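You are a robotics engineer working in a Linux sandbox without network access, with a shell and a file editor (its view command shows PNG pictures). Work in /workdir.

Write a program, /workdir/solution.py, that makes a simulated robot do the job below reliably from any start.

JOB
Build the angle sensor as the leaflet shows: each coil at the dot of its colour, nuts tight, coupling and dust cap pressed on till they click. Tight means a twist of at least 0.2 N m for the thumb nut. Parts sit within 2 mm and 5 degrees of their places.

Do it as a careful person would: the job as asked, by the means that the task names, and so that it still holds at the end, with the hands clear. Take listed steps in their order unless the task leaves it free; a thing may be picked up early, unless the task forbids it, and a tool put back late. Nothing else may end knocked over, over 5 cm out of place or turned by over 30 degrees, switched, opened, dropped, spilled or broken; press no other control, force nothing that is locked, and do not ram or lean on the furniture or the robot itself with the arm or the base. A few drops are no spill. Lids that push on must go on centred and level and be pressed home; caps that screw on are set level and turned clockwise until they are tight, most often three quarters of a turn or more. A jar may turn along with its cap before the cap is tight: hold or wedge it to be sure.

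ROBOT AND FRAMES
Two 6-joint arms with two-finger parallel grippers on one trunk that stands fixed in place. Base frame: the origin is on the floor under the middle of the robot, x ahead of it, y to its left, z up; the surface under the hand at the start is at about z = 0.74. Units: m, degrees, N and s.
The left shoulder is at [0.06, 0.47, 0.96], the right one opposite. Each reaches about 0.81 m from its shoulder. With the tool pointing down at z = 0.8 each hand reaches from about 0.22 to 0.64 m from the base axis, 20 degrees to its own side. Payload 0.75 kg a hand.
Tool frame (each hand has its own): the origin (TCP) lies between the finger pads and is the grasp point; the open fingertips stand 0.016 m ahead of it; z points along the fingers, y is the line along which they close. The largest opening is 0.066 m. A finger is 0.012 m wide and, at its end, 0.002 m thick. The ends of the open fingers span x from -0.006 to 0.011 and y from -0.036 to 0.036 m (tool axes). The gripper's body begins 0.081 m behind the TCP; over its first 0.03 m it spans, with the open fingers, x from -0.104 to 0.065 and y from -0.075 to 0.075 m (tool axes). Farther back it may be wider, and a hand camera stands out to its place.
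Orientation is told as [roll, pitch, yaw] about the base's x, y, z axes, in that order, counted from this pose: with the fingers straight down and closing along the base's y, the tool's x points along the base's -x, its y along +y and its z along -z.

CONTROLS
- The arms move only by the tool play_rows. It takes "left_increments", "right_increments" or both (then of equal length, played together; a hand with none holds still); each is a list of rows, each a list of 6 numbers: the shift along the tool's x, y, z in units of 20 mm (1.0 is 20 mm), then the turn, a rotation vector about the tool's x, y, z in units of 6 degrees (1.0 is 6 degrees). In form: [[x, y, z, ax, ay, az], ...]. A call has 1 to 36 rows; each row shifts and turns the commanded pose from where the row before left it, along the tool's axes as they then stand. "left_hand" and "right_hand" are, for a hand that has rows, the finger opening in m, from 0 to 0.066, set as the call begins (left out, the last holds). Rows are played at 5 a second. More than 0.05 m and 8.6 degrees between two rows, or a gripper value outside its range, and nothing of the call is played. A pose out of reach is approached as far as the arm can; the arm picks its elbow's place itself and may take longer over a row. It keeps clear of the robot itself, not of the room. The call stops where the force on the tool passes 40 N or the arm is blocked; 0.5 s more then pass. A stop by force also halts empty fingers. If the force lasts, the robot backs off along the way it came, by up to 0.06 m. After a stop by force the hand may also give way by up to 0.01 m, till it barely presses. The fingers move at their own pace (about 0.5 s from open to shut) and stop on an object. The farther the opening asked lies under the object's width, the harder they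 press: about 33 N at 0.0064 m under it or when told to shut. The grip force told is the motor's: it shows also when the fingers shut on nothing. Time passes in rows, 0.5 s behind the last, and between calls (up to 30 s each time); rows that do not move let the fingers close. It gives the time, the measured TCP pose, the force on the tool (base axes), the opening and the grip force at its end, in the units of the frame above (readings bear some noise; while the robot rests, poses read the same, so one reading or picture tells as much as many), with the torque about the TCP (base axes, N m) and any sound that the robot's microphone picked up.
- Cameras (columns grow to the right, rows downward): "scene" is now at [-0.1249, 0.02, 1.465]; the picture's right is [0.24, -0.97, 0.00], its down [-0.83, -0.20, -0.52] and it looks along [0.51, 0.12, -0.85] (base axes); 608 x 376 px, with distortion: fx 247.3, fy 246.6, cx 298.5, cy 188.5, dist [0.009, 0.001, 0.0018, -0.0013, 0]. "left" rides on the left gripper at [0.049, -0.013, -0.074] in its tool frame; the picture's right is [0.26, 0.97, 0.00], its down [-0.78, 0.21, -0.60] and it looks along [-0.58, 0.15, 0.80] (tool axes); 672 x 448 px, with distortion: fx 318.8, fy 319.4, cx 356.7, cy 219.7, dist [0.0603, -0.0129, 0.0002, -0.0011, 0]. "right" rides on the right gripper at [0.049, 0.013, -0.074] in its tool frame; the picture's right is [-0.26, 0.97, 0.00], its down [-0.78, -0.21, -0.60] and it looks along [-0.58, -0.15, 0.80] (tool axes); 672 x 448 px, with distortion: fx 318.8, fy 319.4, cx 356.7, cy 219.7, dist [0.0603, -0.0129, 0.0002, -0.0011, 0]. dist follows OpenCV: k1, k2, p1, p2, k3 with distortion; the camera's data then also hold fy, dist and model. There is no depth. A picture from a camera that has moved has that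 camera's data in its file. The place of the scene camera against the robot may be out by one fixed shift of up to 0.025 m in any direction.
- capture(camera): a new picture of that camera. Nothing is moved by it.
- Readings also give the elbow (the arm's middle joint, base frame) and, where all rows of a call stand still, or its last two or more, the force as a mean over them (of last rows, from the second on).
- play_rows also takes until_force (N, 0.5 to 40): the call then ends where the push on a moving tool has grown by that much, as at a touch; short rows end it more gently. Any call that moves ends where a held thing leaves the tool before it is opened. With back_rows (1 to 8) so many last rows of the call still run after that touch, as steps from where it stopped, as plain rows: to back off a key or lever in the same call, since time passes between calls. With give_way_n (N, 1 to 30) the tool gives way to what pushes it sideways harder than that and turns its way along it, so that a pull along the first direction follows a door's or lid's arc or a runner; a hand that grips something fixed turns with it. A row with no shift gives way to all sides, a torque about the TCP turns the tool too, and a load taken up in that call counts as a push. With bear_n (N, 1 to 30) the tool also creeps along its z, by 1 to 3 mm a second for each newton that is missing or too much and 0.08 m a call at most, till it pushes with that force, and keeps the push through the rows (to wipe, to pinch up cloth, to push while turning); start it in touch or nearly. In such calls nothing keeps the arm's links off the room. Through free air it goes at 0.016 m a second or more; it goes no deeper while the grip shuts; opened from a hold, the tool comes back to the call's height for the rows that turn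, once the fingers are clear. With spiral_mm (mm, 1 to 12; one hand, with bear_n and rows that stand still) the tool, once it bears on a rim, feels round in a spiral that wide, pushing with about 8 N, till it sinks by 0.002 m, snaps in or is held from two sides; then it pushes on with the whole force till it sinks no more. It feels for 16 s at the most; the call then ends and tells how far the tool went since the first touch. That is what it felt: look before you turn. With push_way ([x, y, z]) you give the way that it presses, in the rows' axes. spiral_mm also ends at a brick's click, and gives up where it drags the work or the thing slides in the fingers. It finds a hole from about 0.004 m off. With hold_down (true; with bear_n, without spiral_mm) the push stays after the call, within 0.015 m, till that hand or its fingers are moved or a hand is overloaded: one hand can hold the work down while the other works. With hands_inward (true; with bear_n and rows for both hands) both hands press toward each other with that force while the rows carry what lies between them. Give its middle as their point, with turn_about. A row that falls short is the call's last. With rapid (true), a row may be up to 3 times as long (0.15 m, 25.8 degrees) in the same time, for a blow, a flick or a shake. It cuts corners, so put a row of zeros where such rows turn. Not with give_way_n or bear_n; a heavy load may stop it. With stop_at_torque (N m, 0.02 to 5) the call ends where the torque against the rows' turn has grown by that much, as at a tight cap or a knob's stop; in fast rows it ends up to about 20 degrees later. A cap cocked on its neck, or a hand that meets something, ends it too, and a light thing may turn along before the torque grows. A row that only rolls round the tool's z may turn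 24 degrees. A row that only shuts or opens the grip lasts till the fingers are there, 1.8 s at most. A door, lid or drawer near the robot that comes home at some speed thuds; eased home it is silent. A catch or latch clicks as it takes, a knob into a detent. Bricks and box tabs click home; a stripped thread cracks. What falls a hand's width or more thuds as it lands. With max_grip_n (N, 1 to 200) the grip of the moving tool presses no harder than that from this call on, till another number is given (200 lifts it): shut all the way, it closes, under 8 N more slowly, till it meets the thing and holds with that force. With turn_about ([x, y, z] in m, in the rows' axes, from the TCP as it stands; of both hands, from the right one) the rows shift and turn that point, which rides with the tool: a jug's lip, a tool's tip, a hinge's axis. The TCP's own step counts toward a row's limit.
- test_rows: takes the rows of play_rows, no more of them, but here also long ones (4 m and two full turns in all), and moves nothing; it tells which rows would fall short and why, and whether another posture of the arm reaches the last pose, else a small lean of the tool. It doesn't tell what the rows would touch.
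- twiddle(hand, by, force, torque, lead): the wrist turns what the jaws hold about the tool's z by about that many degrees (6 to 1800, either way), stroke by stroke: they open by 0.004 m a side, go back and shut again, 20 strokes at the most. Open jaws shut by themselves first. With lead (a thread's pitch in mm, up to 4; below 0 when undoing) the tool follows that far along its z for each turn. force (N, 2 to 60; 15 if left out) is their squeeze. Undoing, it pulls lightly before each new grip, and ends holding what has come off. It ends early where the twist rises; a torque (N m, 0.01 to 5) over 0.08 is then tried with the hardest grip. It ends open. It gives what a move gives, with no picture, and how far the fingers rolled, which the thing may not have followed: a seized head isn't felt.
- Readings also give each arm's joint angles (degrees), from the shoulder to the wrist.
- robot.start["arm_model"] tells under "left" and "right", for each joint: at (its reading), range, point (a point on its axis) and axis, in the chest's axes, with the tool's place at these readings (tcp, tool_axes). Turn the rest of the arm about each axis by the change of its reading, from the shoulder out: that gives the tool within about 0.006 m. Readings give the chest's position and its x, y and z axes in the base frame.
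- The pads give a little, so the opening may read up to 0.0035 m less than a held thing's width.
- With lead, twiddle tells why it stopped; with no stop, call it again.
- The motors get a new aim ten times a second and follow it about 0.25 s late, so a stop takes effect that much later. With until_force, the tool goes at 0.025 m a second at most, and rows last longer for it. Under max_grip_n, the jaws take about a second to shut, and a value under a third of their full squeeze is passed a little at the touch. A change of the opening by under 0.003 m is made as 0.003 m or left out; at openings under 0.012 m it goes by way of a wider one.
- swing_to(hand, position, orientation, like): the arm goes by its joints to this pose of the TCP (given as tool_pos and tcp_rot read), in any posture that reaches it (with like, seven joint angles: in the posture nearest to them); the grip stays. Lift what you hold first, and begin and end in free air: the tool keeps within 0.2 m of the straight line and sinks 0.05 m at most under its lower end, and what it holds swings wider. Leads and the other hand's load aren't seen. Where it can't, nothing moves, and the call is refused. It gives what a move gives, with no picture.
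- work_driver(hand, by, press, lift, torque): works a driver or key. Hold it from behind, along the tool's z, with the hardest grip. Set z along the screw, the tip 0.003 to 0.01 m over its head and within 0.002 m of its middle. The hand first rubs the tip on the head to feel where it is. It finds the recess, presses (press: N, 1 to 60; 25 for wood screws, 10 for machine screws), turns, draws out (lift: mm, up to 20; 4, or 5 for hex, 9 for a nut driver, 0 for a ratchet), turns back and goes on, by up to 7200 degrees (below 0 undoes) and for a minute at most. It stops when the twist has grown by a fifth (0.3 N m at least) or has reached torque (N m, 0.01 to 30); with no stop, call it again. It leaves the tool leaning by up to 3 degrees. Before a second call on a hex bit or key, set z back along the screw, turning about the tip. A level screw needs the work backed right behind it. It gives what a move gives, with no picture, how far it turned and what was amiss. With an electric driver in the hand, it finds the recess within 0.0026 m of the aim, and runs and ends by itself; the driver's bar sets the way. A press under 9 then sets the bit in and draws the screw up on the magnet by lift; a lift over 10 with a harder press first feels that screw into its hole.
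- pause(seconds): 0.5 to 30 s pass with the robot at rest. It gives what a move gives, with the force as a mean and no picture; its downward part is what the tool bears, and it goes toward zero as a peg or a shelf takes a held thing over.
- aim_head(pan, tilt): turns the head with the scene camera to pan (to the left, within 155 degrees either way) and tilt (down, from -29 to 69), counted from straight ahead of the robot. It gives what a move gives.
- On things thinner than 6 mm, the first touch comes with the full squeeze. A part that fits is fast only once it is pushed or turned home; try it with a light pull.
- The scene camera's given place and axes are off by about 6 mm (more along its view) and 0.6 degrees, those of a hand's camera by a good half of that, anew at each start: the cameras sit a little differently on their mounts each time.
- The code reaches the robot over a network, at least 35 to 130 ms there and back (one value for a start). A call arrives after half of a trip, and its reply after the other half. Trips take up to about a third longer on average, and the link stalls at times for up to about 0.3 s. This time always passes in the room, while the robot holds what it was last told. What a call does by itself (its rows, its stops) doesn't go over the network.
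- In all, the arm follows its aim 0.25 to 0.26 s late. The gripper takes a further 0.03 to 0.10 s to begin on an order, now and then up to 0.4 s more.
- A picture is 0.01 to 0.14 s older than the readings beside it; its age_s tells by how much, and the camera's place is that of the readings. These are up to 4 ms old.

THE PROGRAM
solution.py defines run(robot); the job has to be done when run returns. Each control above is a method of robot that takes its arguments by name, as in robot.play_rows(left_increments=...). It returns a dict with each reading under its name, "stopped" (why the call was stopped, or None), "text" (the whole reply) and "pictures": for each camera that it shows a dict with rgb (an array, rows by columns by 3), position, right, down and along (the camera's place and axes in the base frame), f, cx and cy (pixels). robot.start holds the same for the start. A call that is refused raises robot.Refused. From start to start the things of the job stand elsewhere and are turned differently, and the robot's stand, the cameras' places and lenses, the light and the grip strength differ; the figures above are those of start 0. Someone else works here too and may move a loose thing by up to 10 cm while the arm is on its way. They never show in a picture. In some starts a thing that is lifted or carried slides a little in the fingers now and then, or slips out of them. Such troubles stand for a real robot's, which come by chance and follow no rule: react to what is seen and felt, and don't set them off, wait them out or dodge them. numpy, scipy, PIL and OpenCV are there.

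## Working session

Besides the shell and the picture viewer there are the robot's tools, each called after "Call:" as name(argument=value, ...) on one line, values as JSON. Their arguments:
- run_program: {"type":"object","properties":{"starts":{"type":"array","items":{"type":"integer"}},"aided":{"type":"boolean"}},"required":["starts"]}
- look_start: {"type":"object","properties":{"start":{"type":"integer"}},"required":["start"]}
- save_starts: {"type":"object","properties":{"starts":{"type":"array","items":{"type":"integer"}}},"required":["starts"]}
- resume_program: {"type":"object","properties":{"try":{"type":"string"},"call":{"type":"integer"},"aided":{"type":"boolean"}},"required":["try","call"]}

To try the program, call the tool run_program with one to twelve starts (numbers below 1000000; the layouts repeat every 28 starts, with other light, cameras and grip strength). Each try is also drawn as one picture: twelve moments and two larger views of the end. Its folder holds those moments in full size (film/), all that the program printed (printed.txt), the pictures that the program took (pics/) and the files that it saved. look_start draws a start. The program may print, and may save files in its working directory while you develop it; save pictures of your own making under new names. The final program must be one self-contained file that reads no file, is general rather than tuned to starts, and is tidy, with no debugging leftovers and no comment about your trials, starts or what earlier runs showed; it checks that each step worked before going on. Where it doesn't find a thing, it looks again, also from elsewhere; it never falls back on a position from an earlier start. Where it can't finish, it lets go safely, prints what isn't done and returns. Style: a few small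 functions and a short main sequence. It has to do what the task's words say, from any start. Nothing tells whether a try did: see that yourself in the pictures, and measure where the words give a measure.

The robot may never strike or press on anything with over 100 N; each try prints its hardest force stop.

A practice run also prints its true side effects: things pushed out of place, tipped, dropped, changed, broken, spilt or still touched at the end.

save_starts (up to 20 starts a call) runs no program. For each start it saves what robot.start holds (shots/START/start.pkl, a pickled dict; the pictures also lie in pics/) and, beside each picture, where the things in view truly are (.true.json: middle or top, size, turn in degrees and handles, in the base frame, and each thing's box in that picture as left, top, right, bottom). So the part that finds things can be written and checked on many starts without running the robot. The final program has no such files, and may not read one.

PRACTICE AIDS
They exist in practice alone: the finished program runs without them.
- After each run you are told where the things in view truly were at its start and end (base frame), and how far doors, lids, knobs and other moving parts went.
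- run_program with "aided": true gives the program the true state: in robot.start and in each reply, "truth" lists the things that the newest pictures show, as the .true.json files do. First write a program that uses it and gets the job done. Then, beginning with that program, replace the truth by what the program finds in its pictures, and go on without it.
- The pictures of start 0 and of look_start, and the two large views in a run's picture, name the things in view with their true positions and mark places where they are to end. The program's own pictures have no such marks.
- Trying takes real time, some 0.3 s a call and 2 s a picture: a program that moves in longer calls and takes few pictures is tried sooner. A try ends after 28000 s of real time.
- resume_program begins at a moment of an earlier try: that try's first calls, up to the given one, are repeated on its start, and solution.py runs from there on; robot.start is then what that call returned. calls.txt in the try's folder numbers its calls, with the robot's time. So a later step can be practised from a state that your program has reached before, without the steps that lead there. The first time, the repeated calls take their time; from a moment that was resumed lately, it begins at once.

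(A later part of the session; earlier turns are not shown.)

```bash
cd /workdir && cat src/e_bench.py src/f_survey.py
```

```text
# ---------------------------------------------------------------- the bench: where things are and what is in the way

class Chart:
    """A grid over the table, rows along x and columns along y."""

    def __init__(self, pitch, x=(0.0, 0.96), y=(-0.72, 0.72)):
        self.pitch, self.corner = pitch, np.array([x[0], y[0]])
        self.xy = np.stack(np.meshgrid(np.arange(*x, pitch), np.arange(*y, pitch), indexing="ij"), -1)

    def points(self, z):
        return np.dstack([self.xy, np.full(self.xy.shape[:2], z)])

    def cells(self, points):
        index = np.clip(np.rint((points[..., :2] - self.corner) / self.pitch), 0, np.array(self.xy.shape[:2]) - 1).astype(int)
        return index[..., 0], index[..., 1]


CHART = Chart(3 * MM)
PLATFORM_EDGE, PLATFORM_TOP = 0.185, 0.836


def disc(diameter):
    """A round kernel for masks on the chart."""
    size = int(diameter / CHART.pitch / 2) * 2 + 1
    return cv2.getStructuringElement(cv2.MORPH_ELLIPSE, (size, size))


def opened(mask, diameter):
    return cv2.morphologyEx(mask.astype(np.uint8), cv2.MORPH_OPEN, disc(diameter)) > 0


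def grown(mask, by):
    return cv2.dilate(mask.astype(np.uint8), disc(2 * by)) > 0


def on_fixture(bench, points, margin=0.0):
    return (abs(carry(inv(bench.base), points)[..., :2]) < np.array(FIXTURE) * MM + margin).all(-1)


def footprint(part, margin):
    """The cells of the chart that a part covers."""
    near = np.linalg.norm(CHART.xy - part.middle[:2], axis=-1) < part.shape.size + margin
    if part.kind.long:
        near[near] = part.shape.gap(carry(inv(part.pose), CHART.points(part.middle[2])[near])) < margin
        near |= np.linalg.norm(CHART.xy - carry(part.pose, part.kind.paint[0][0].mean(0))[:2], axis=-1) < part.kind.patch + margin
    return near


def skyline(bench, covered, least_size):
    """Heights to keep above where something large covers the mat behind the work, as the leaning leaflet does."""
    solid = opened(covered & (CHART.xy[..., 0] > bench.base[0, 3]) & ~on_fixture(bench, CHART.points(TABLE), 0.015), 0.03)
    _, labels = cv2.connectedComponents(solid.astype(np.uint8))
    tall = grown(np.isin(labels, labels[opened(solid, least_size)]), 0.012)
    return TABLE + tall * np.minimum(0.05 + 1.6 * np.cumsum(tall, 0) * CHART.pitch, 0.28)


class Bench:
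    def __init__(self, robot):
        self.robot = robot
        self.arms = [Arm(robot, name) for name in SIDES]
        self.base, self.sensor, self.sightings, self.dots = None, BASE, [], np.zeros((len(DOTS), BLUE + 1))
        self.parts, self.fitted, self.doubted, self.grip, self.shaft = [], [], [], None, None
        self.relief = np.full(CHART.xy.shape[:2], PLATFORM_TOP)
        self.top = self.bare = self.mat = self.dark = None
        self.chance = np.random.default_rng(0)

    def things(self, but=()):
        """Shapes and poses of the sensor as far as it is built, of its shaft while that leans, and of the loose parts."""
        return [(self.sensor, self.base)] + [(p.shape, p.pose) for p in [self.shaft] + self.parts if p and p not in but]

    def hold(self, grip):
        self.grip, self.parts = grip, [part for part in self.parts if part is not grip.part]

    def headroom(self, place):
        """How far to lift a part from this pose before it can be carried off."""
        top = BASE_TOP + (0.08 if SHAFT in self.fitted else 0.058)
        return top + 0.012 - place[2, 3] if on_fixture(self, place[:3, 3]) else 0.05

    def gap(self, points, but=(), within=0.05):
        """How far sets of points (last but one axis) keep from everything on the bench, up to within."""
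        flat = points.reshape(-1, 3)
        platform = np.hypot(*np.maximum(flat[:, ::2] - [PLATFORM_EDGE, PLATFORM_TOP], 0).T) - 4 * MM
        gaps = np.minimum(np.minimum(flat[:, 2] - self.relief[CHART.cells(flat)], platform), within)
        low = np.flatnonzero(flat[:, 2] < BASE_TOP + 0.09 + within)
        some = flat[low]
        least, most = some.min(0, initial=9) - within, some.max(0, initial=-9) + within
        for shape, place in self.things(but):
            middle = carry(place, shape.middle)
            if ((middle + shape.size > least) & (middle - shape.size < most)).all():
                near = low[np.einsum("ij,ij->i", some - middle, some - middle) < (shape.size + within) ** 2]
                gaps[near] = np.minimum(gaps[near], shape.gap(carry(inv(place), flat[near])))
        return gaps.reshape(points.shape[:-1]).min(-1)

    def palm_gap(self, tools):
        """How far the palm keeps from the tips of the rods and of the shaft, which are thin enough to reach it between the fingers."""
        tips = np.array([rod + (57.4,) for rod in RODS] + [(0, 0, 80)] * (SHAFT in self.fitted)) * MM
        tips = (carry(self.base, tips) - tools[:, None, :3, 3]) @ tools[:, :3, :3]
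        beyond = np.maximum(PALM[:, 0] * MM - tips, tips - PALM[:, 1] * MM)
        return (np.linalg.norm(np.maximum(beyond, 0), axis=-1) + np.minimum(beyond.max(-1), 0)).min(1)

    def clearance(self, tools, cloud, but=(), within=0.05):
        """The gap of a cloud of points that rides with the tool, and of the palm less a margin, for each of a stack of tool poses."""
        tools = np.asarray(tools)
        points = cloud @ np.swapaxes(tools[:, :3, :3], 1, 2) + tools[:, None, :3, 3]
        gaps = np.concatenate([self.gap(points[k:k + 12], but, within) for k in range(0, len(points), 12)])
        return np.minimum(gaps, np.interp(self.palm_gap(tools), [-0.02, 0, 0.01, 1], [-0.02, -MM, 5 * MM, 1]))

    def way_out(self, arm, tool, cloud):
        """Poses straight above the tool, from itself up to where it has plenty of room."""
        tools = np.array([shifted(tool, height * UP) for height in np.arange(0, 0.07, 0.012)])
        roomy = (self.clearance(tools, cloud, within=0.02) > 0.01) | (np.roll(arm.room(tools), -1) < -DEG)
        return list(tools[:np.argmax(np.r_[roomy[:-1], True]) + 1])

    def travel(self, arm, tool, **options):
        """Takes the tool to a pose in free air, arching over what lies between."""
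        cloud = gripper_points(arm.side, options.get("opening", arm.width))[::2]
        if self.grip and self.grip.arm is arm:
            cloud = np.vstack([cloud, self.grip.on_tool(self.grip.part.shape.points[::3])])
        up, down = (self.way_out(arm, end, cloud) for end in (tool_pose(arm.side, arm.goal), tool))
        start, end, best = joints_for(arm.side, up[-1]), joints_for(arm.side, down[-1]), None
        for arch in np.array([0, 4, 8, 14, 22, 32]) * DEG:
            def at(t):
                return tool_pose(arm.side, start + t * (end - start) - [0, arch * np.sin(np.pi * t), 0, 0, 0, 0])
            probes = [at(t) for t in np.linspace(0, 1, 25)]
            gaps = self.clearance(probes, cloud)
            merit = min((gaps - min(gaps[0], gaps[-1], 0.03)).min(), -0.003) - 0.001 * arch
            if best is None or merit > best[0]:
                steps = abs(np.array([step_between(a, b) for a, b in zip(probes, probes[1:])]))
                count = max(np.linalg.norm(steps[:, :3], axis=1).sum() / 0.032, np.linalg.norm(steps[:, 3:], axis=1).sum() / (6 * DEG))
                t = np.linspace(0, 1, int(count) + 2)[1:]
                best = merit, [at(k) for k in t - 0.04 * np.sin(2 * np.pi * t)]
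            if merit > -0.004:
                break
        note("travel", len(up), len(down), best[0] / MM)
        arm.glide(up[1:] + best[1], **options)
        if down[1:]:
            arm.glide(down[::-1])

    def park(self, arm):
        if np.linalg.norm(arm.tool[:3, 3] - parked(arm)[:3, 3]) > 0.03:
            self.travel(arm, parked(arm))

    def make_way(self, arm):
        for other in self.arms:
            if other is not arm:
                self.park(other)


def parked(arm):
    return pose([0.28, -0.46 * arm.side, 1.02], DOWN)


def tool_axes(heading, tilt, roll=0.0):
    """Tool axes with the fingers leaning from straight down toward a heading."""
    angles = np.stack(np.broadcast_arrays(heading, -np.asarray(tilt), roll), -1)
    return Rotation.from_euler("ZYZ", angles.reshape(-1, 3)).as_matrix() @ DOWN


def stack(places, axes):
    out = np.tile(np.eye(4), (len(axes), 1, 1))
    out[:, :3, :3], out[:, :3, 3] = axes, places
    return out


def heading_to(arm, point):
    way = np.asarray(point)[..., :2] - shoulder(arm.side)[:2]
    return np.arctan2(way[..., 1], way[..., 0])


def viewpoints(bench, arm, target, distances, rolls=(0,), margin=0.03):
    """Safe tool poses from which the hand camera has the target in the clear part of its picture."""
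    grid = np.meshgrid(np.arange(-75, 76, 25) * DEG, np.arange(-20, 51, 10) * DEG, np.array(rolls) * DEG, distances)
    swerve, tilt, roll, distance = (g.ravel() for g in grid)
    axes = tool_axes(heading_to(arm, target) + swerve, tilt, roll)
    ahead = carry(arm.mount, np.outer(distance, unit(np.array([0, -0.29, 1]))))
    tools = stack(target - (axes @ ahead[..., None])[..., 0], axes)
    tools = tools[arm.room(tools) > 2 * DEG]
    return tools[bench.clearance(tools, gripper_points(arm.side, OPEN)[::3]) > margin] if len(tools) else tools


# ---------------------------------------------------------------- finding the base and calibrating the arms

def find_fixture(view):
    """A rough pose of the base, from the blue plate that shows round it, and how well that fits."""
    pixels = view.pixels(CHART.points(BASE_TOP - 5 * MM))
    red, green, blue = np.moveaxis(view.sample(view.rgb, pixels) + 12.0, -1, 0)
    blueness = np.clip(np.log(blue / np.maximum(red, green)) / 0.1 - 1, -1, 1)
    blueness *= view.shows(pixels)
    offsets = np.stack(np.mgrid[-50:51, -50:51], -1) * CHART.pitch / MM
    best = (-np.inf,)
    for yaw in np.arange(-90, 90, 4) * DEG:
        beyond = (abs(offsets @ rot_z(yaw)[:2, :2]) - FIXTURE).max(-1)
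        blue_part = (beyond < 0) & (np.linalg.norm(offsets, axis=-1) > 70)
        rest = (beyond < 18) & ~blue_part
        match = cv2.filter2D(blueness.astype(np.float32), -1, (blue_part / blue_part.sum() - rest / rest.sum()) / 2)
        cell = np.unravel_index(match.argmax(), match.shape)
        best = max(best, (match[cell], yaw, cell))
    return pose(np.r_[CHART.xy[best[2]], BASE_TOP], rot_z(best[1])), best[0]


def sight_base(bench, arm):
    """Looks at the base with a camera whose pose is still uncertain and notes what it sees."""
    view = arm.look()
    rough, _ = find_fixture(view)
    guesses = [rough @ pose(axes=rot_z(a * DEG)) for a in (0, -4, 4, 180, 176, 184)]
    if any(s[0] is arm for s in bench.sightings):
        guesses = [bench.base] + guesses
    best = None
    for guess in guesses:
        fit = search_shape(view, BASE, guess, spread_of(12, 4, lever=guess[:3, 3] - view.camera[:3, 3]), reach=22, count=2,
                           reaches=(8, 6, 4, 3, 3, 2, 2, 1.5))
        if best is None or fit.score > best.score:
            best = fit
        if best.score > 0.55 and bench.sightings:
            break
    log("base", view, arm, fit=best)
    if best.score > 0.36 and best.count > 250:
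        noise = np.linalg.inv(best.information) + spread_of(0.2, 0.05)
        bench.sightings.append((arm, view.read_joints, inv(view.camera) @ best.pose, np.linalg.cholesky(np.linalg.inv(noise)).T))
        if len(bench.sightings) == 1:
            bench.base = best.pose
        colours = view.colours(carry(best.pose, np.c_[DOTS, np.zeros(len(DOTS))] * MM))
        bench.dots += colours[:, None] == np.arange(BLUE + 1)
        calibrate(bench)


def calibrate(bench):
    """Finds the base's pose, the joints' offsets and the cameras' mounts that explain all sightings."""
    sigma = np.tile(np.r_[np.array([1, 1, 1, 2.5, 2.5, 3]) * DEG, [2.2 * MM] * 3, [0.35 * DEG] * 3], 2)
    first = pose(np.r_[bench.base[:2, 3], BASE_TOP], rot_z(yaw_of(bench.base)))

    def adopt(x):
        bench.base = nudged(first, np.array([x[0], x[1], 0, 0, 0, x[2]]) * 0.01)
        for arm, values in zip(bench.arms, (x[3:] * sigma).reshape(2, 12)):
            arm.goal = arm.goal + values[:6] - arm.offsets
            arm.offsets, arm.mount = values[:6], nudged(arm.nominal_mount, values[6:])

    def misfit(x):
        adopt(x)
        return np.concatenate([x[3:]] + [
            weight @ step_between(bench.base, tool_pose(arm.side, joints + arm.offsets) @ arm.mount @ seen)
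            for arm, joints, seen, weight in bench.sightings])

    now = np.concatenate([np.r_[arm.offsets, step_between(arm.nominal_mount, arm.mount)] for arm in bench.arms])
    adopt(least_squares(misfit, np.r_[0, 0, 0, now / sigma], loss="soft_l1", f_scale=2, max_nfev=25).x)


def overview(bench):
    """Finds the base roughly with the head camera, and what stands tall behind it."""
    found = []
    for pan, tilt in ((0, 50), (0, 40), (25, 50), (-25, 50)):
        bench.robot.aim_head(pan=pan, tilt=tilt)
        picture = bench.robot.capture(camera="scene")["pictures"]["scene"]
        view = View(picture, camera_pose(picture))
        found.append(find_fixture(view) + (view,))
        log("scene", view, None, found=found[-1][:2])
        if found[-1][1] > 0.45:
            break
    bench.base, _, view = max(found, key=lambda f: f[1])
    bench.relief = np.maximum(PLATFORM_TOP, skyline(bench, view.colours(CHART.points(TABLE)) != MAT, 0.17))
    return view


def calibrate_arm(bench, arm):
    """Sights the base from postures that differ as much as they can."""
    tools = viewpoints(bench, arm, bench.base[:3, 3], (0.22, 0.27, 0.33, 0.39), (-140, -90, -45, 0, 45, 90, 140), 0.045)
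    eyes = (tools @ arm.mount)[:, :3, 3] - bench.base[:3, 3]
    quality = unit(eyes)[:, 2] / np.linalg.norm(eyes, axis=1)
    joints = joints_for(arm.side, tools) * [3, 2, 2, 1.5, 1.5, 0.7]
    chosen = [np.argmax(quality * (1 - 0.3 * abs(joints[:, 5])))]
    while len(chosen) < 9:
        apart = np.linalg.norm(joints[:, None] - joints[chosen], axis=-1).min(1)
        chosen.append(np.argmax(apart * quality ** 2))
    for index in chosen[:1] + sorted(chosen[1:], key=lambda k: joints[k, 5]):
        bench.travel(arm, tools[index])
        sight_base(bench, arm)
    bench.park(arm)


def find_base(bench):
    """Finds the base and calibrates both arms on it; returns the head camera's view, set right by the base."""
    for arm in bench.arms:
        arm.swing(parked(arm))
    view = overview(bench)
    rough = bench.base
    for arm in sorted(bench.arms, key=lambda a: np.linalg.norm(shoulder(a.side) - rough[:3, 3])):
        calibrate_arm(bench, arm)
    view.camera = shifted(view.camera, bench.base[:3, 3] - rough[:3, 3])
    bench.relief = np.maximum(PLATFORM_TOP, skyline(bench, view.colours(CHART.points(TABLE)) != MAT, 0.17))
    return view


# ---------------------------------------------------------------- looking over the table

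WORK_AREA = Chart(25 * MM, (0.2, 0.78), (-0.55, 0.62)).points(TABLE + 0.01).reshape(-1, 3)


def well_seen(arm, tools, points):
    """For each tool pose, which points the hand camera would show steeply and from near enough."""
    seen = []
    for camera in tools @ arm.mount:
        rays = points - camera[:3, 3]
        pixels = arm.lens.pixels(points, camera)
        clear = arm.lens.shows(pixels[:, None] + [(25, 25), (-25, 25), (0, -25)]).all(1)
        seen.append(clear & (np.linalg.norm(rays, axis=1) < 0.42) & (unit(rays)[:, 2] < -0.68))
    return seen


def survey_poses(bench, points, wanted):
    """Arms and tool poses that between them show each point as often as is wanted."""
    options, covers = [], []
    for arm in bench.arms:
        grid = np.meshgrid(np.arange(-30, 91, 10) * DEG, np.arange(0.25, 0.7, 0.06), [0.95, 1.0], np.array([-15, 0, 15]) * DEG,
                           np.array([-30, 0, 30]) * DEG)
        heading, out, z, tilt, swerve = (g.ravel() for g in grid)
        heading, out = heading * arm.side + bench.chance.uniform(-5, 5) * DEG, out + bench.chance.uniform(-0.02, 0.02)
        places = shoulder(arm.side) * [1, 1, 0] + np.c_[out * np.cos(heading), out * np.sin(heading), z]
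        tools = stack(places, tool_axes(heading + swerve, tilt))
        tools = tools[(arm.room(tools) > 2 * DEG) & (places[:, 0] > 0.22) & (places[:, 1] * arm.side < 0.1)]
        tools = tools[bench.clearance(tools, gripper_points(arm.side, OPEN)[::5]) > 0.04]
        options += [(arm, tool) for tool in tools]
        covers += well_seen(arm, tools, points)
    covers, eyes = np.array(covers, float), np.array([(tool @ arm.mount)[:3, 3] for arm, tool in options])
    wanted, chosen = np.array(wanted, float), []
    while (covers @ wanted).max() > min(4, len(points) / 2):
        best = np.argmax(covers @ wanted)
        chosen.append(options[best])
        wanted = np.maximum(wanted - covers[best], 0)
        covers[np.linalg.norm(eyes - eyes[best], axis=1) < 0.05] = 0
    return sorted(chosen, key=lambda o: (o[0].side, heading_to(o[0], o[1][:3, 3]) * o[0].side))


def survey(bench, points, wanted):
    """Pictures from the hand cameras that show the points."""
    views = []
    for arm, tool in survey_poses(bench, points, wanted):
        bench.make_way(arm)
        bench.travel(arm, tool, opening=OPEN)
        views.append(arm.look())
        log("survey", views[-1], arm)
    return views


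def work_top(bench, head_view):
    """The cells of the chart that belong to this table and do not lie under what stands at its back."""
    mat = head_view.colours(CHART.points(TABLE)) == MAT
    _, labels = cv2.connectedComponents(opened(mat, 0.015).astype(np.uint8))
    near = labels[on_fixture(bench, CHART.points(TABLE), 0.1) & (labels > 0)]
    outline = cv2.convexHull(cv2.findNonZero((labels == np.bincount(near).argmax()).astype(np.uint8)))
    top = cv2.fillConvexPoly(np.zeros(mat.shape, np.uint8), outline, 1)
    top |= np.roll(top, -12, 0) & (CHART.xy[..., 0] < 0.24)
    x, y = np.moveaxis(CHART.xy, -1, 0)
    return (top > 0) & (bench.relief < 0.84) & (x > PLATFORM_EDGE) & (x < 0.8) & (abs(y) < 0.62)


# ---------------------------------------------------------------- finding the parts

SURE, LIKELY = 0.7, 0.33


def colour_shares(views, z):
    """For each colour class, the share of the pictures that show a cell of the chart in it at this height."""
    points = CHART.points(z)
    votes = np.zeros((BLUE + 1,) + points.shape[:2], np.float32)
    for view in views:
        rays = points - view.camera[:3, 3]
        near = np.nonzero(np.einsum("ijk,ijk->ij", rays, rays) < 2.4 * rays[..., 2] ** 2)
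        colours = view.colours(points[near])
        votes[(colours,) + near] += (colours >= 0) * unit(rays[near])[:, 2] ** 2
    return votes / np.maximum(votes.sum(0), 1e-6)


def patches(shares, kind, allowed):
    """Places where a patch of the kind's colour and size stands out from what is round it, the clearest first."""
    span = int((kind.patch + 0.01) / CHART.pitch) + 1
    radius = np.hypot(*np.mgrid[-span:span + 1, -span:span + 1]) * CHART.pitch
    inner, outer = radius < kind.patch, (radius > kind.patch + 0.003) & (radius < kind.patch + 0.01)
    contrast = cv2.filter2D(shares[kind.paint[0][1]].sum(0), -1, inner / inner.sum() - 0.85 * outer / outer.sum())
    peaks = (contrast == cv2.dilate(contrast, disc(2 * kind.patch + 0.006))) & (contrast > 0.22) & allowed
    return CHART.xy[peaks][np.argsort(-contrast[peaks])]


def paint_match(views, kind, places):
    """For each of a stack of poses, how well the pictures' colours agree with the kind's."""
    shares = []
    for points, colours in kind.paint:
        world = points @ np.swapaxes(places[:, :3, :3], 1, 2) + places[:, None, :3, 3]
        seen = np.array([view.colours(world) for view in views])
        shares.append((np.isin(seen, colours).sum((0, 2)) + 0.5) / ((seen >= 0).sum((0, 2)) + 1))
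    return np.mean(shares, 0)


def resting_poses(views, kind, xy, floor):
    """The ways in which a part may rest on a surface at this height with its patch at xy, where its colours fit."""
    if kind.keyed:
        flat = np.array([pose(np.r_[xy, floor + 0.006], rot_z(a)) for a in np.arange(0, 360, 5) * DEG])
        match = paint_match(views, kind, flat)
        best = flat[np.argmax(match + np.roll(match, 1) + np.roll(match, -1))]
        return [best @ pose([0, 0, z], rot_z(a * DEG)) for a in (0, -6, 6) for z in (0.003, -0.005)]
    patch = np.array([0, 0, kind.paint[0][0][0, 2]])
    ways = [(0, 0, patch[2] + 0.002)] + [(180, 0, kind.height - patch[2])] * (not kind.long and not kind.flips)
    ways += [(90, heading, kind.lying) for heading in range(0, 180 if kind.flips else 360, 20)]
    ways += [(19, heading, patch[2] + 0.003) for heading in range(0, 360, 72) if kind.height < 0.03]
    poses = np.array([pose(np.r_[xy, floor + z], rot_z(heading * DEG) @ rot_y(tilt * DEG)) @ pose(-patch) for tilt, heading, z in ways])
    match = paint_match(views, kind, poses)
    return poses[match > match.max() - 0.3]


def best_views(views, point, radius, count=3):
    """The pictures that show most of what lies round the point, from near and from above."""
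    rim = point + np.array([polar(radius, a) + (0,) for a in range(0, 360, 45)] + [(0, 0, 0.02)])
    rays = np.array([view.camera[:3, 3] for view in views]) - point
    shown = np.array([view.shows(view.pixels(rim)).mean() for view in views])
    merit = shown ** 3 * rays[:, 2] / (rays ** 2).sum(1)
    return [views[k] for k in np.argsort(-merit)[:count] if merit[k] > 0.35 * merit.max() and shown[k] > 0.5]


def agreement(views, kind, place, others):
    """How well a part in this pose explains the pictures' edges and colours; a short part is likeliest upright."""
    edges = np.mean([fit_shape([view], kind.shape, place, spread_of(0.7, 0.5), others, (2, 1.5)).score for view in views])
    colours = min(1.0, paint_match(views, kind, place[None])[0] / 0.6)
    return edges * colours * (1 if kind.long or place[2, 2] > 0.8 or kind.flips and place[2, 2] < -0.8 else 0.8) / kind.clarity


def recognise(views, kind, xy, floor, others):
    """The pose in which a part of this kind explains the pictures best near xy, and how well it does."""
    views = best_views(views, np.r_[xy, floor + 0.01], kind.patch + 0.004)
    best, first = (0.0, None), 0.0
    for guess in resting_poses(views, kind, xy, floor) if views else ():
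        spread = spread_of([5, 5, 4 if len(views) > 1 else 2], [7, 7, 10], lever=guess[:3, 3] - carry(guess, kind.shape.middle))
        start = search_shape(views[0], kind.shape, guess, spread, others, 8, 1, (9, 7, 5, 4, 3, 2) if kind.keyed else (4, 3, 2))
        first = max(first, start.score)
        if start.score < max(0.7 * first, 0.2):
            continue
        place = fit_shape(views, kind.shape, guess, spread, others, (4, 3, 2, 2), start.pose).pose
        score = agreement(views, kind, place, others)
        if score > best[0] and -0.005 < kind.shape.lowest(place) - floor < 0.016:
            best = score, place
        if best[0] > 0.78:
            break
    return best


def overlaps(part, bench):
    """Whether a part would take up the same room as the sensor or another part; the board may overhang one."""
    def inside(one, shape, place):
        within = shape.gap(carry(inv(place) @ one.pose, one.kind.paint[0][0])) < 1.5 * MM
        return within.mean() > (0.6 if shape is BOARD.shape else 0)
    return any(inside(part, *thing) for thing in bench.things()) or any(inside(p, part.shape, part.pose) for p in bench.parts)


def missing(bench):
    """How many parts of each kind are neither fitted nor known to lie somewhere."""
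    known = bench.fitted + [part.kind for part in bench.parts]
    return {kind: kind.count - known.count(kind) for kind in KINDS if kind.count > known.count(kind)}


def find_parts(bench, views, allowed, floor):
    """Adds the missing parts that the pictures show on a surface at this height to the bench."""
    low, high, found = colour_shares(views, floor + 0.012), colour_shares(views, floor + 0.023), []
    for kind, count in missing(bench).items():
        for xy in patches(high if kind is SHAFT else low, kind, allowed)[:count + 14]:
            sure = [part for score, part in found if score > SURE]
            if sum(part.kind is kind for part in sure) >= count:
                break
            others = bench.things() + [(part.shape, part.pose) for part in sure]
            if all(shape.gap(carry(inv(place), [np.r_[xy, floor + 0.01]]))[0] > 0 for shape, place in others):
                score, place = recognise(views, kind, xy, floor, others)
                if score < SURE:
                    score -= 0.12 * sum(other is kind and np.linalg.norm(xy - spot[:2]) < 0.02 for other, spot in bench.doubted)
                if score > LIKELY:
                    found.append((score, Part(kind, shifted(place, max(floor - MM - kind.shape.lowest(place), 0) * UP))))
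    for score, part in sorted(found, key=lambda f: -f[0]):
        if part.kind in missing(bench) and not overlaps(part, bench):
            bench.parts.append(part)
            note_part(part, score)


def chart_table(bench, views):
    """Heights of the mat, of the dark holders on it and of what stands behind them; and where the mat is bare."""
    shares = colour_shares(views, TABLE + 0.002)
    seen = shares.sum(0) > 0.5
    bench.mat, bench.dark = np.where(seen, shares[MAT] > 0.25, bench.mat), np.where(seen, shares[DARK] > 0.4, bench.dark)
    under = np.any([footprint(part, 0.005 if part.kind.keyed else 0.002) for part in bench.parts] + [seen & False], 0)
    holders = opened(~bench.mat & bench.dark & ~under, 0.007)
    bench.relief = np.maximum(skyline(bench, ~bench.mat & ~grown(holders | under, 0.004), 0.06), TABLE + 0.008 * holders)
    bench.relief[on_fixture(bench, CHART.points(TABLE), 0.002)] = BASE_TOP - 0.008
    bench.relief[CHART.xy[..., 0] < PLATFORM_EDGE] = PLATFORM_TOP
    keyed = np.any([footprint(part, 0.008) for part in bench.parts if part.kind.keyed] + [seen & False], 0)
    bench.bare = (bench.relief == TABLE) & (bench.mat | under & ~grown(holders, 0.01)) & ~keyed


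def floors(bench):
    """The surfaces on which a part may lie: their cells and heights."""
    points = CHART.points(TABLE)
    fixture, deck = on_fixture(bench, points), np.linalg.norm(CHART.xy - bench.base[:2, 3], axis=-1) < 0.069
    deck_height = 0.052 if PLATE in bench.fitted else 0.04 if BOARD in bench.fitted else 0.0
    return [(bench.top & ~fixture, TABLE), (fixture & ~deck, BASE_TOP - 0.008), (deck, BASE_TOP + deck_height)]


def search(bench, around=None, radius=0.13):
    """Looks for the missing parts, round a point or all over the table; more often where the mat is covered."""
    cells = CHART.cells(WORK_AREA)
    keep = bench.top[cells]
    if around is not None:
        keep &= np.linalg.norm(WORK_AREA[:, :2] - around[:2], axis=1) < radius
    views = survey(bench, WORK_AREA[keep], (1 + (around is not None) + grown(~bench.mat, 0.015)[cells])[keep].clip(1, 2))
    for part in list(bench.parts):
        showing = best_views(views, part.middle, part.kind.patch + 0.004)
        near = around is None or np.linalg.norm(part.middle[:2] - around[:2]) < radius
        if near and showing and paint_match(showing, part.kind, part.pose[None])[0] < 0.3:
            bench.parts.remove(part)
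    for allowed, floor in floors(bench)[:2 if bench.bare is None else 3]:
        if missing(bench):
            find_parts(bench, views, allowed, floor)
    chart_table(bench, views)


def first_search(bench, head_view):
    bench.top = work_top(bench, head_view)
    bench.mat = head_view.colours(CHART.points(TABLE)) == MAT
    bench.dark = np.zeros_like(bench.mat)
    search(bench)
```

```bash
cd /workdir && cat src/a_geom.py src/c_arm.py src/d_models.py
```

```text
"""Builds the angle sensor as its leaflet shows.

Both arms are calibrated on the sensor's base and the parts are found with the hand cameras. Each part is then
fetched, lined up by sight, felt onto its guide and checked in its seat. The main sequence is run(), at the end.
"""
import contextlib
import copy
import functools
import itertools
from collections import namedtuple

import cv2
import numpy as np
from scipy.ndimage import maximum_filter1d
from scipy.optimize import least_squares
from scipy.sparse.csgraph import dijkstra
from scipy.spatial.transform import Rotation

MM = 0.001
DEG = np.pi / 180
UP = np.array([0.0, 0.0, 1.0])


class Mishap(Exception):
    """A step did not work and is to be tried afresh."""


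class Slip(Mishap):
    """The held part has left the fingers."""


# ---------------------------------------------------------------- poses

def turn(vector):
    return cv2.Rodrigues(np.asarray(vector, float))[0]


def turn_of(matrix):
    return Rotation.from_matrix(matrix).as_rotvec()


def rot_y(angle):
    return turn([0, angle, 0])


def rot_z(angle):
    return turn([0, 0, angle])


def pose(place=(0, 0, 0), axes=np.eye(3)):
    out = np.eye(4)
    out[:3, :3], out[:3, 3] = axes, place
    return out


def inv(a):
    return pose(-a[:3, :3].T @ a[:3, 3], a[:3, :3].T)


def carry(a, points):
    return np.asarray(points) @ a[:3, :3].T + a[:3, 3]


def shifted(a, by):
    return pose(a[:3, 3] + by, a[:3, :3])


def nudged(a, step):
    """The pose shifted by step[:3] and turned about its own origin by step[3:]."""
    return pose(a[:3, 3] + step[:3], turn(step[3:]) @ a[:3, :3])


def step_between(a, b):
    return np.r_[b[:3, 3] - a[:3, 3], turn_of(b[:3, :3] @ a[:3, :3].T)]


def unit(v):
    return v / np.maximum(np.linalg.norm(v, axis=-1, keepdims=True), 1e-12)


def polar(radius, degrees):
    return radius * np.cos(degrees * DEG), radius * np.sin(degrees * DEG)


def yaw_of(a):
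    return np.arctan2(a[1, 0], a[0, 0])


def wrap(angle):
    return (angle + np.pi) % (2 * np.pi) - np.pi


# ---------------------------------------------------------------- the arms

SIDES = {"left": -1, "right": 1}
DOWN = np.diag([-1.0, 1.0, -1.0])
UPPER_ARM, UPPER_ARM_BEND, FOREARM, HAND = np.hypot(0.0595, 0.3), np.arctan2(0.0595, 0.3), 0.3, 0.1997
JOINT_LOW = np.array([-75, -98, 28, -169, 10, -169]) * DEG
JOINT_HIGH = np.array([125, 68, 170, 169, 121, 169]) * DEG
FRICTION, FRICTION_PER_SAG = np.array([0.2, 0.1, 0.04, 0.04, 0.06, 0.15]) * DEG, 0.55
STIFFNESS = np.array([3, 4.7, 4, 1, 2.4, 0.2]) / DEG
SCATTER, DRIFT, LOST = (0.6 * MM) ** 2, (0.35 * MM) ** 2, (15 * MM) ** 2  # variances: of a move, per move, after a stop
ROW_UNITS = np.array([20 * MM] * 3 + [6 * DEG] * 3)
OPEN = 0.066
FINGER = np.array([(14.6, -1.4, 9.2, 0.2, 2.3), (-42, -26, 24.3, 5, 27), (-47, -28, 28, 5.4, 29), (-54, -29, 29.8, 6, 30),
                   (-61, -29, 26, 6, 30), (-81, -24, 22, 4, 30)]) * MM  # sections: z, span in x, span in y
PALM = np.array([(-30, 30), (-75, 75), (-106, -81)])


def box_points(x, y, z, pitch):
    """Points on the faces of a box whose spans are given in mm."""
    lines = [np.linspace(low, high, int((high - low) / pitch) + 2) for low, high in (x, y, z)]
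    grid = np.stack(np.meshgrid(*lines), -1).reshape(-1, 3)
    return grid[((grid == grid.min(0)) | (grid == grid.max(0))).any(1)] * MM


def finger_points(opening, heights, across):
    """Points round one finger's sections at these heights along the tool."""
    x0, x1, y0, y1 = (np.interp(-heights, -FINGER[:, 0], column)[:, None] for column in FINGER.T[1:])
    a, b = (g.ravel() for g in np.meshgrid(np.linspace(0, 1, across), [0, 0.5, 1]))
    points = np.broadcast_arrays(x0 + a * (x1 - x0), opening / 2 + y0 + b * (y1 - y0), heights[:, None])
    return np.stack(points, -1).reshape(-1, 3)


@functools.lru_cache(64)
def gripper_points(side, opening):
    finger = finger_points(opening, np.r_[14.6:-20:-3.5, -20:-82:-6] * MM, 6)
    camera = box_points((-7.5, 7.5), (-7.5, 7.5), (-15, 0), 5) @ turn(np.array([-0.15 * side, -0.62, 0])).T
    return np.vstack([finger, finger * [1, -1, 1], camera + np.array([49, 13 * side, -74]) * MM,
                      box_points(*PALM, 12), box_points((30, 60), (-20, 20), (-104, -90), 10),
                      box_points((-104, -66), (-48, 48), (-145, -105), 19), box_points((-36, 36), (-36, 36), (-230, -106), 30)])


def shoulder(side):
    return np.array([0.06, -0.47 * side, 0.96])


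def tool_pose(side, q):
    heading = rot_z(side * q[0])
    reach = UPPER_ARM * rot_y(q[1] + UPPER_ARM_BEND)[:, 2] + FOREARM * rot_y(q[1] + q[2])[:, 2]
    axes = heading @ rot_y(q[1] + q[2]) @ rot_z(side * q[3]) @ rot_y(q[4]) @ rot_z(side * q[5])
    return pose(shoulder(side) + heading @ reach + HAND * axes[:, 2], axes)


def joints_for(side, tool):
    """Joint angles for a tool pose or a stack of them; a pose out of reach gives a straight elbow."""
    wrist = tool[..., :3, 3] - HAND * tool[..., :3, 2] - shoulder(side)
    heading = np.arctan2(wrist[..., 1], wrist[..., 0])
    out, up = np.hypot(wrist[..., 0], wrist[..., 1]), wrist[..., 2]
    bend = np.arccos(np.clip((out ** 2 + up ** 2 - UPPER_ARM ** 2 - FOREARM ** 2) / (2 * UPPER_ARM * FOREARM), -1, 1))
    lean = np.arctan2(out, up) - np.arctan2(FOREARM * np.sin(bend), UPPER_ARM + FOREARM * np.cos(bend))
    ch, sh, cp, sp = np.cos(heading), np.sin(heading), np.cos(lean + bend), np.sin(lean + bend)
    forearm = np.stack([ch * cp, sh * cp, -sp, -sh, ch, 0 * ch, ch * sp, sh * sp, cp], -1).reshape(heading.shape + (3, 3))
    m = forearm @ tool[..., :3, :3]
    return np.stack([side * heading, lean - UPPER_ARM_BEND, bend + UPPER_ARM_BEND,
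                     side * np.arctan2(m[..., 1, 2], m[..., 0, 2]), np.arccos(np.clip(m[..., 2, 2], -1, 1)),
                     side * np.arctan2(m[..., 2, 1], -m[..., 2, 0])], -1)


def jacobian(side, q):
    tool = tool_pose(side, q)
    return np.array([step_between(tool, tool_pose(side, q + step)) for step in 1e-5 * np.eye(6)]).T / 1e-5


def sag(side, q):
    """How far the joints give under the weight of the arm."""
    lever = -jacobian(side, q)[2]
    upper, fore = lever[1] - lever[2], FOREARM * np.sin(q[1] + q[2])
    hand = lever[2] - fore
    return np.array([0, 3 * upper + 2.1 * fore + 0.5 * hand, 1.9 * fore + hand, 3.3 * lever[3], 1.6 * lever[4], 0]) * DEG


def line_between(a, b, stride, swing=7 * DEG):
    """Poses along the straight way from a to b, b included."""
    step = step_between(a, b)
    count = max(1, int(np.ceil(max(np.linalg.norm(step[:3]) / stride, np.linalg.norm(step[3:]) / swing) - 0.05)))
    return [nudged(a, step * (k + 1) / count) for k in range(count)]


class Arm:
    """One arm. Poses are true ones: the joints' offsets, sag and friction are allowed for here."""

    def __init__(self, robot, name):
        self.robot, self.name, self.side = robot, name, SIDES[name]
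        self.offsets, self.way, self.doubt = np.zeros(6), np.zeros(6), np.full(6, LOST)
        self.heard = ""
        self.take(robot.start)
        self.goal, self.command = self.joints, self.reading
        self.nominal_mount = self.mount = inv(self.reading) @ camera_pose(robot.start["pictures"][name])
        self.lens = View(robot.start["pictures"][name], self.mount)
        self.mask_fingers(self.lens)

    def take(self, reply):
        axes = Rotation.from_euler("xyz", reply[self.name + "_tcp_rot"], degrees=True).as_matrix() @ DOWN
        self.reading = pose(reply[self.name + "_tool_pos"], axes)
        self.width, self.twist = reply[self.name + "_width"], -axes[:, 2] @ reply[self.name + "_wrist_torque"]
        self.load = reply[self.name + "_ft_force"][2]
        self.heard += reply.get("heard") or ""

    @property
    def joints(self):
        return joints_for(self.side, self.reading) + self.offsets

    @property
    def tool(self):
        return tool_pose(self.side, self.joints)

    def room(self, tools):
        """The least room that any joint has left in these poses; a stretched arm is unsteady and needs more."""
        q = joints_for(self.side, tools) - self.offsets
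        return np.minimum((q - JOINT_LOW) * [1, 1, 0.3, 1, 1, 1], JOINT_HIGH - q).min(-1)

    def aim(self, tool):
        """The pose to command next so that the tool comes to this one."""
        q = joints_for(self.side, tool)
        self.way = np.clip(self.way + (q - self.goal) / (0.04 * DEG), -1, 1)
        self.goal = q
        give = sag(self.side, q)
        q = q - self.offsets - give + (FRICTION + FRICTION_PER_SAG * abs(give)) * self.way
        return tool_pose(self.side, np.clip(q, JOINT_LOW - 4 * DEG, JOINT_HIGH + 4 * DEG))

    def rows_to(self, command, rapid):
        rows = []
        for stop in line_between(self.command, command, 45 * MM, (24 if rapid else 8) * DEG):
            step = inv(self.command) @ stop
            row = np.round(np.r_[step[:3, 3], turn_of(step[:3, :3])] / ROW_UNITS, 2)
            self.command = self.command @ pose((row * ROW_UNITS)[:3], turn((row * ROW_UNITS)[3:]))
            rows.append(row.tolist())
        return rows

    def play(self, rows, opening=None, **options):
        """Plays the rows and returns why they stopped short, if they did; losing a part is a mishap."""
        if opening is not None:
            options[self.name + "_hand"] = float(np.clip(opening, 0, OPEN))
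        for first in range(0, len(rows), 36):
            reply = self.robot.play_rows(**{self.name + "_increments": rows[first:first + 36]}, **options)
            self.take(reply)
            stopped = reply["stopped"] or next((key for key in reply if "out of reach" in key), None)
            if stopped:
                note("STOP", stopped[:110])
                self.goal, self.command, self.doubt = self.joints, self.reading, np.full(6, LOST)
                if "left the tool" in stopped:
                    raise Slip("the part slipped out of the fingers")
                return stopped
        return None

    def follow(self, tools, **options):
        return self.play([row for tool in tools for row in self.rows_to(self.aim(tool), "rapid" in options)], **options)

    def learn(self, rows=1):
        """After a move through free air, puts a fair share of the error down to the commanded pose."""
        error = step_between(tool_pose(self.side, self.goal - self.offsets), self.reading)
        stretch = 0.85 / np.tan(np.clip(self.goal[2] - UPPER_ARM_BEND, 0.3, 1.4) / 2)
        doubt = self.doubt + DRIFT * rows
        gain = doubt / (doubt + SCATTER * np.array([1, 1, stretch ** 2, 1, 1, 1]))
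        self.goal, self.command, self.doubt = self.joints, nudged(self.command, gain * error), (1 - gain) * doubt

    def move(self, tool, stride=20 * MM, **options):
        return self.follow(line_between(tool_pose(self.side, self.goal), tool, stride), **options)

    def glide(self, tools, **options):
        """Follows poses that lie in free air."""
        if self.follow(tools, **options):
            raise Mishap("the arm met something on its way")
        self.learn(len(tools))

    def go(self, tool, stride=10 * MM, **options):
        self.glide(line_between(tool_pose(self.side, self.goal), tool, stride), **options)

    def settle(self, tool, points, sideways, height, tries=5):
        """Corrects the tool's pose till points that ride with it are that near their places, or it rests on something."""
        for _ in range(tries):
            miss = carry(self.tool, points) - carry(tool, points)
            if np.linalg.norm(miss[:, :2], axis=1).max() < sideways and abs(miss[:, 2].mean()) < height or self.load > 15:
                break
            self.go(tool)

    def relax(self):
        """Stops pressing on whatever the tool touches."""
        here = self.tool
        self.goal, self.way = self.joints, np.zeros(6)
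        self.follow([here] * 2)

    def comes_free(self):
        """Pulls lightly and tells whether what the fingers hold comes along, and does so with little force."""
        here, self.goal = self.tool, self.joints
        for heights in ((2, 4, 6), (6.5, 7)):
            self.follow([shifted(here, z * MM * UP) for z in heights])
            if self.tool[2, 3] - here[2, 3] > max(2.5, 1.2 - 0.4 * self.load) * MM:
                return True
        self.relax()
        return False

    def leaning(self, tool, depth):
        """The pose to aim at so that the shoulder alone presses down by this much."""
        q = joints_for(self.side, tool)
        return tool_pose(self.side, q + np.eye(6)[1] * depth / np.linalg.norm(tool[:2, 3] - shoulder(self.side)[:2]))

    def pressing(self, tool, point, force):
        """The pose to aim at so that a point that rides with the tool presses straight down with this force."""
        q = joints_for(self.side, tool)
        load = np.r_[-force * UP, np.cross(tool[:3, :3] @ point, -force * UP)]
        return tool_pose(self.side, q + jacobian(self.side, q).T @ load / STIFFNESS)

    def swing(self, tool):
        command = self.aim(tool)
        self.take(self.robot.swing_to(
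            hand=self.name, position=command[:3, 3].tolist(),
            orientation=Rotation.from_matrix(command[:3, :3] @ DOWN).as_euler("xyz", degrees=True).tolist(),
            like=np.insert(joints_for(self.side, command) / DEG, 2, 0).tolist()))
        self.command = command

    def grip(self, opening, **options):
        return self.play([[0] * 6], opening, **options)

    def look(self):
        picture = self.robot.capture(camera=self.name)["pictures"][self.name]
        read = joints_for(self.side, camera_pose(picture) @ inv(self.nominal_mount))
        view = View(picture, tool_pose(self.side, read + self.offsets) @ self.mount)
        view.read_joints = read
        self.mask_fingers(view)
        return view

    def mask_fingers(self, view):
        for (top, *_), (bottom, *_) in zip(FINGER, FINGER[1:]):
            for way in (1, -1):
                pixels = view.pixels(finger_points(self.width, np.linspace(top, bottom, 5), 5) * [1, way, 1], self.mount)
                hull = cv2.convexHull(np.rint(pixels[pixels[:, 0] > -999]).astype(np.int32))
                cv2.fillConvexPoly(view.free, hull, 0)
                cv2.polylines(view.free, [hull], True, 0, 7 if top == FINGER[0, 0] else 15)


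# ---------------------------------------------------------------- the sensor and its parts (mm)

TABLE, BASE_TOP = 0.74, 0.76
CORES = [polar(40, 30 + 60 * k) for k in range(6)]
DOTS = [polar(60, 30 + 60 * k) for k in range(6)]
RODS = [polar(60, 120 * k) for k in range(3)]
FIXTURE = (81.4, 104.6)
CORNERS = [(1, 1), (-1, 1), (-1, -1), (1, -1)]

BASE = Shape(
    [tube(69.3, -8.5, 0, edges="t"), tube(20.9, 0, 5.8, bore=16.5, edges="ti")]
    + [tube(4.75, 0, 22.5, at, edges="bs") for at in CORES] + [tube(3.53, 22.5, 24.85, at, edges="t") for at in CORES]
    + [tube(2.77, 0, 47, at, edges="s") for at in RODS] + [tube(3, 47, 57.4, at, edges="ts") for at in RODS]
    + [tube(4.32, -8.5, -5.74, (69.94 * a, 93.03 * b), edges="t") for a, b in CORNERS],
    [ring(3.26, 0.1, at) for at in DOTS],
    polygon([(FIXTURE[0] * a, FIXTURE[1] * b) for a, b in CORNERS], -8.5)
    + polygon([(-60.9 + 4.6 * a, 13.14 * b) for a, b in CORNERS], 0.1))

CONNECTOR = (-45, 0)


def dabs(radius, z, colours, at=(0, 0)):
    """Points on a circle (mm) and the colour classes in which they should show."""
    return np.array([np.add(polar(radius, a), at).tolist() + [z] for a in range(0, 360, 30)]) * MM, colours


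class Kind:
    """A sort of part, in mm. The fingertips take it at grip, where it is that wide. Its first dabs mark a patch
    of that radius by which it is spotted. lying is the height of its axis when it lies on its side, and clarity
    how well its edges show at best."""

    def __init__(self, name, count, shape, grip, width, paint, patch, lying=None, keyed=False, flips=False, clarity=1.0):
        self.name, self.count, self.shape, self.paint, self.keyed, self.flips = name, count, shape, paint, keyed, flips
        self.grip, self.width, self.patch, self.lying = np.array(grip) * MM, width * MM, patch * MM, lying and lying * MM
        self.height, self.clarity = float(shape.tubes[:, 3].max()), clarity
        self.long = not keyed and self.height > 2 * self.lying


COIL = Shape([tube(12, 0.1, 1.5, bore=5.3, edges="bj"), tube(11, 1.5, 24.5, bore=5.3, edges=""), tube(11.5, 7.1, 19),
              tube(12, 24.5, 25.9, bore=5.3, edges="ti")])
COILS = {colour: Kind(name + " coil", 2, COIL, (0, 0, 18), 24, [dabs(9, 13, [colour])], 12, lying=12, flips=True)
         for name, colour in (("red", RED), ("yellow", YELLOW), ("blue", BLUE))}
BEARING = Kind("bearing", 2, Shape([tube(15.85, 0, 10, bore=6, edges="tbsi")], [ring(13.35, 10), ring(8.4, 10)]),
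               (0, 0, 7), 32, [dabs(10.9, 10, [DARK, PALE])], 16, lying=16, flips=True)
SHAFT = Kind("magnet shaft", 1, Shape([tube(5.75, 0, 12, edges="bs"), tube(18.9, 12, 32), tube(5.8, 32, 68),
                                       tube(3.9, 68, 77.5, edges="s"), tube(3.1, 77.5, 79, edges="t")]),
             (0, 0, 52), 11.6, [dabs(14, 22, [DARK])], 17, lying=19, clarity=0.8)
SPACER = Kind("spacer", 3, Shape([tube(7.1, 0, 37.9, bore=3.15, edges="tbsij")]), (0, 0, 27), 14,
              [dabs(4, 19, [PALE]), dabs(4.5, 4, [PALE]), dabs(4.5, 34, [PALE])], 7, lying=7, flips=True)
BOARD = Kind("circuit board", 1, Shape([tube(68, 0, 1.9, bore=9.8, edges="ti"), tube(9, 1.9, 15, CONNECTOR), tube(6.8, 15, 26, CONNECTOR)],
                                       [ring(radius, 1.9, at) for at in RODS for radius in (3.25, 6.1)]),
             CONNECTOR + (9,), 18, [dabs(25, 2, [GREEN]), dabs(4, 22, [DARK], CONNECTOR)], 68, keyed=True, clarity=0.9)
PLATE = Kind("end plate", 1, Shape([tube(70, 8, 12, bore=10, edges="tb"), tube(21, 12, 22, bore=17.1, edges="tbsi"),
                                    tube(21, 12, 15, bore=10.1, edges="i")] + [tube(6.5, 0, 8, at, edges="bs") for at in RODS],
                                   [ring(3.25, 12, at) for at in RODS] + [ring(10.15, 12, CONNECTOR)]),
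             (0, 0, 17.5), 42, [dabs(29, 12, [PALE]), dabs(5, 10, [MAT, GREEN, DARK], CONNECTOR)], 70, keyed=True)
NUT = Kind("thumb nut", 3, Shape([tube(7, 0, 5, bore=3.45, edges="bj"), tube(12.9, 5, 13.4, bore=3.45, edges="bs"),
                                  tube(12.7, 13.4, 14, bore=3.45, edges="ti")]),
           (0, 0, 9.5), 26, [dabs(8, 10, [YELLOW]), dabs(8, 10, [YELLOW, ORANGE, GREEN])], 13, lying=13)
CAP = Kind("dust cap", 1, Shape([tube(10.4, 0, 13.7)], [ring(7, 0)]), (0, 0, 8), 21, [dabs(6, 7, [DARK])], 10, lying=10.4)
COUPLING = Kind("coupling", 1, Shape([tube(12.05, 0, 15.5)], [ring(4, 0)]), (0, 0, 9), 24, [dabs(7, 8, [ORANGE])], 12, lying=12)
KINDS = [BOARD, PLATE, SHAFT, *COILS.values(), BEARING, SPACER, NUT, COUPLING, CAP]


class Part:
    def __init__(self, kind, place):
        self.kind, self.shape, self.pose = kind, kind.shape, place

    @property
    def middle(self):
        return carry(self.pose, self.shape.middle)
```

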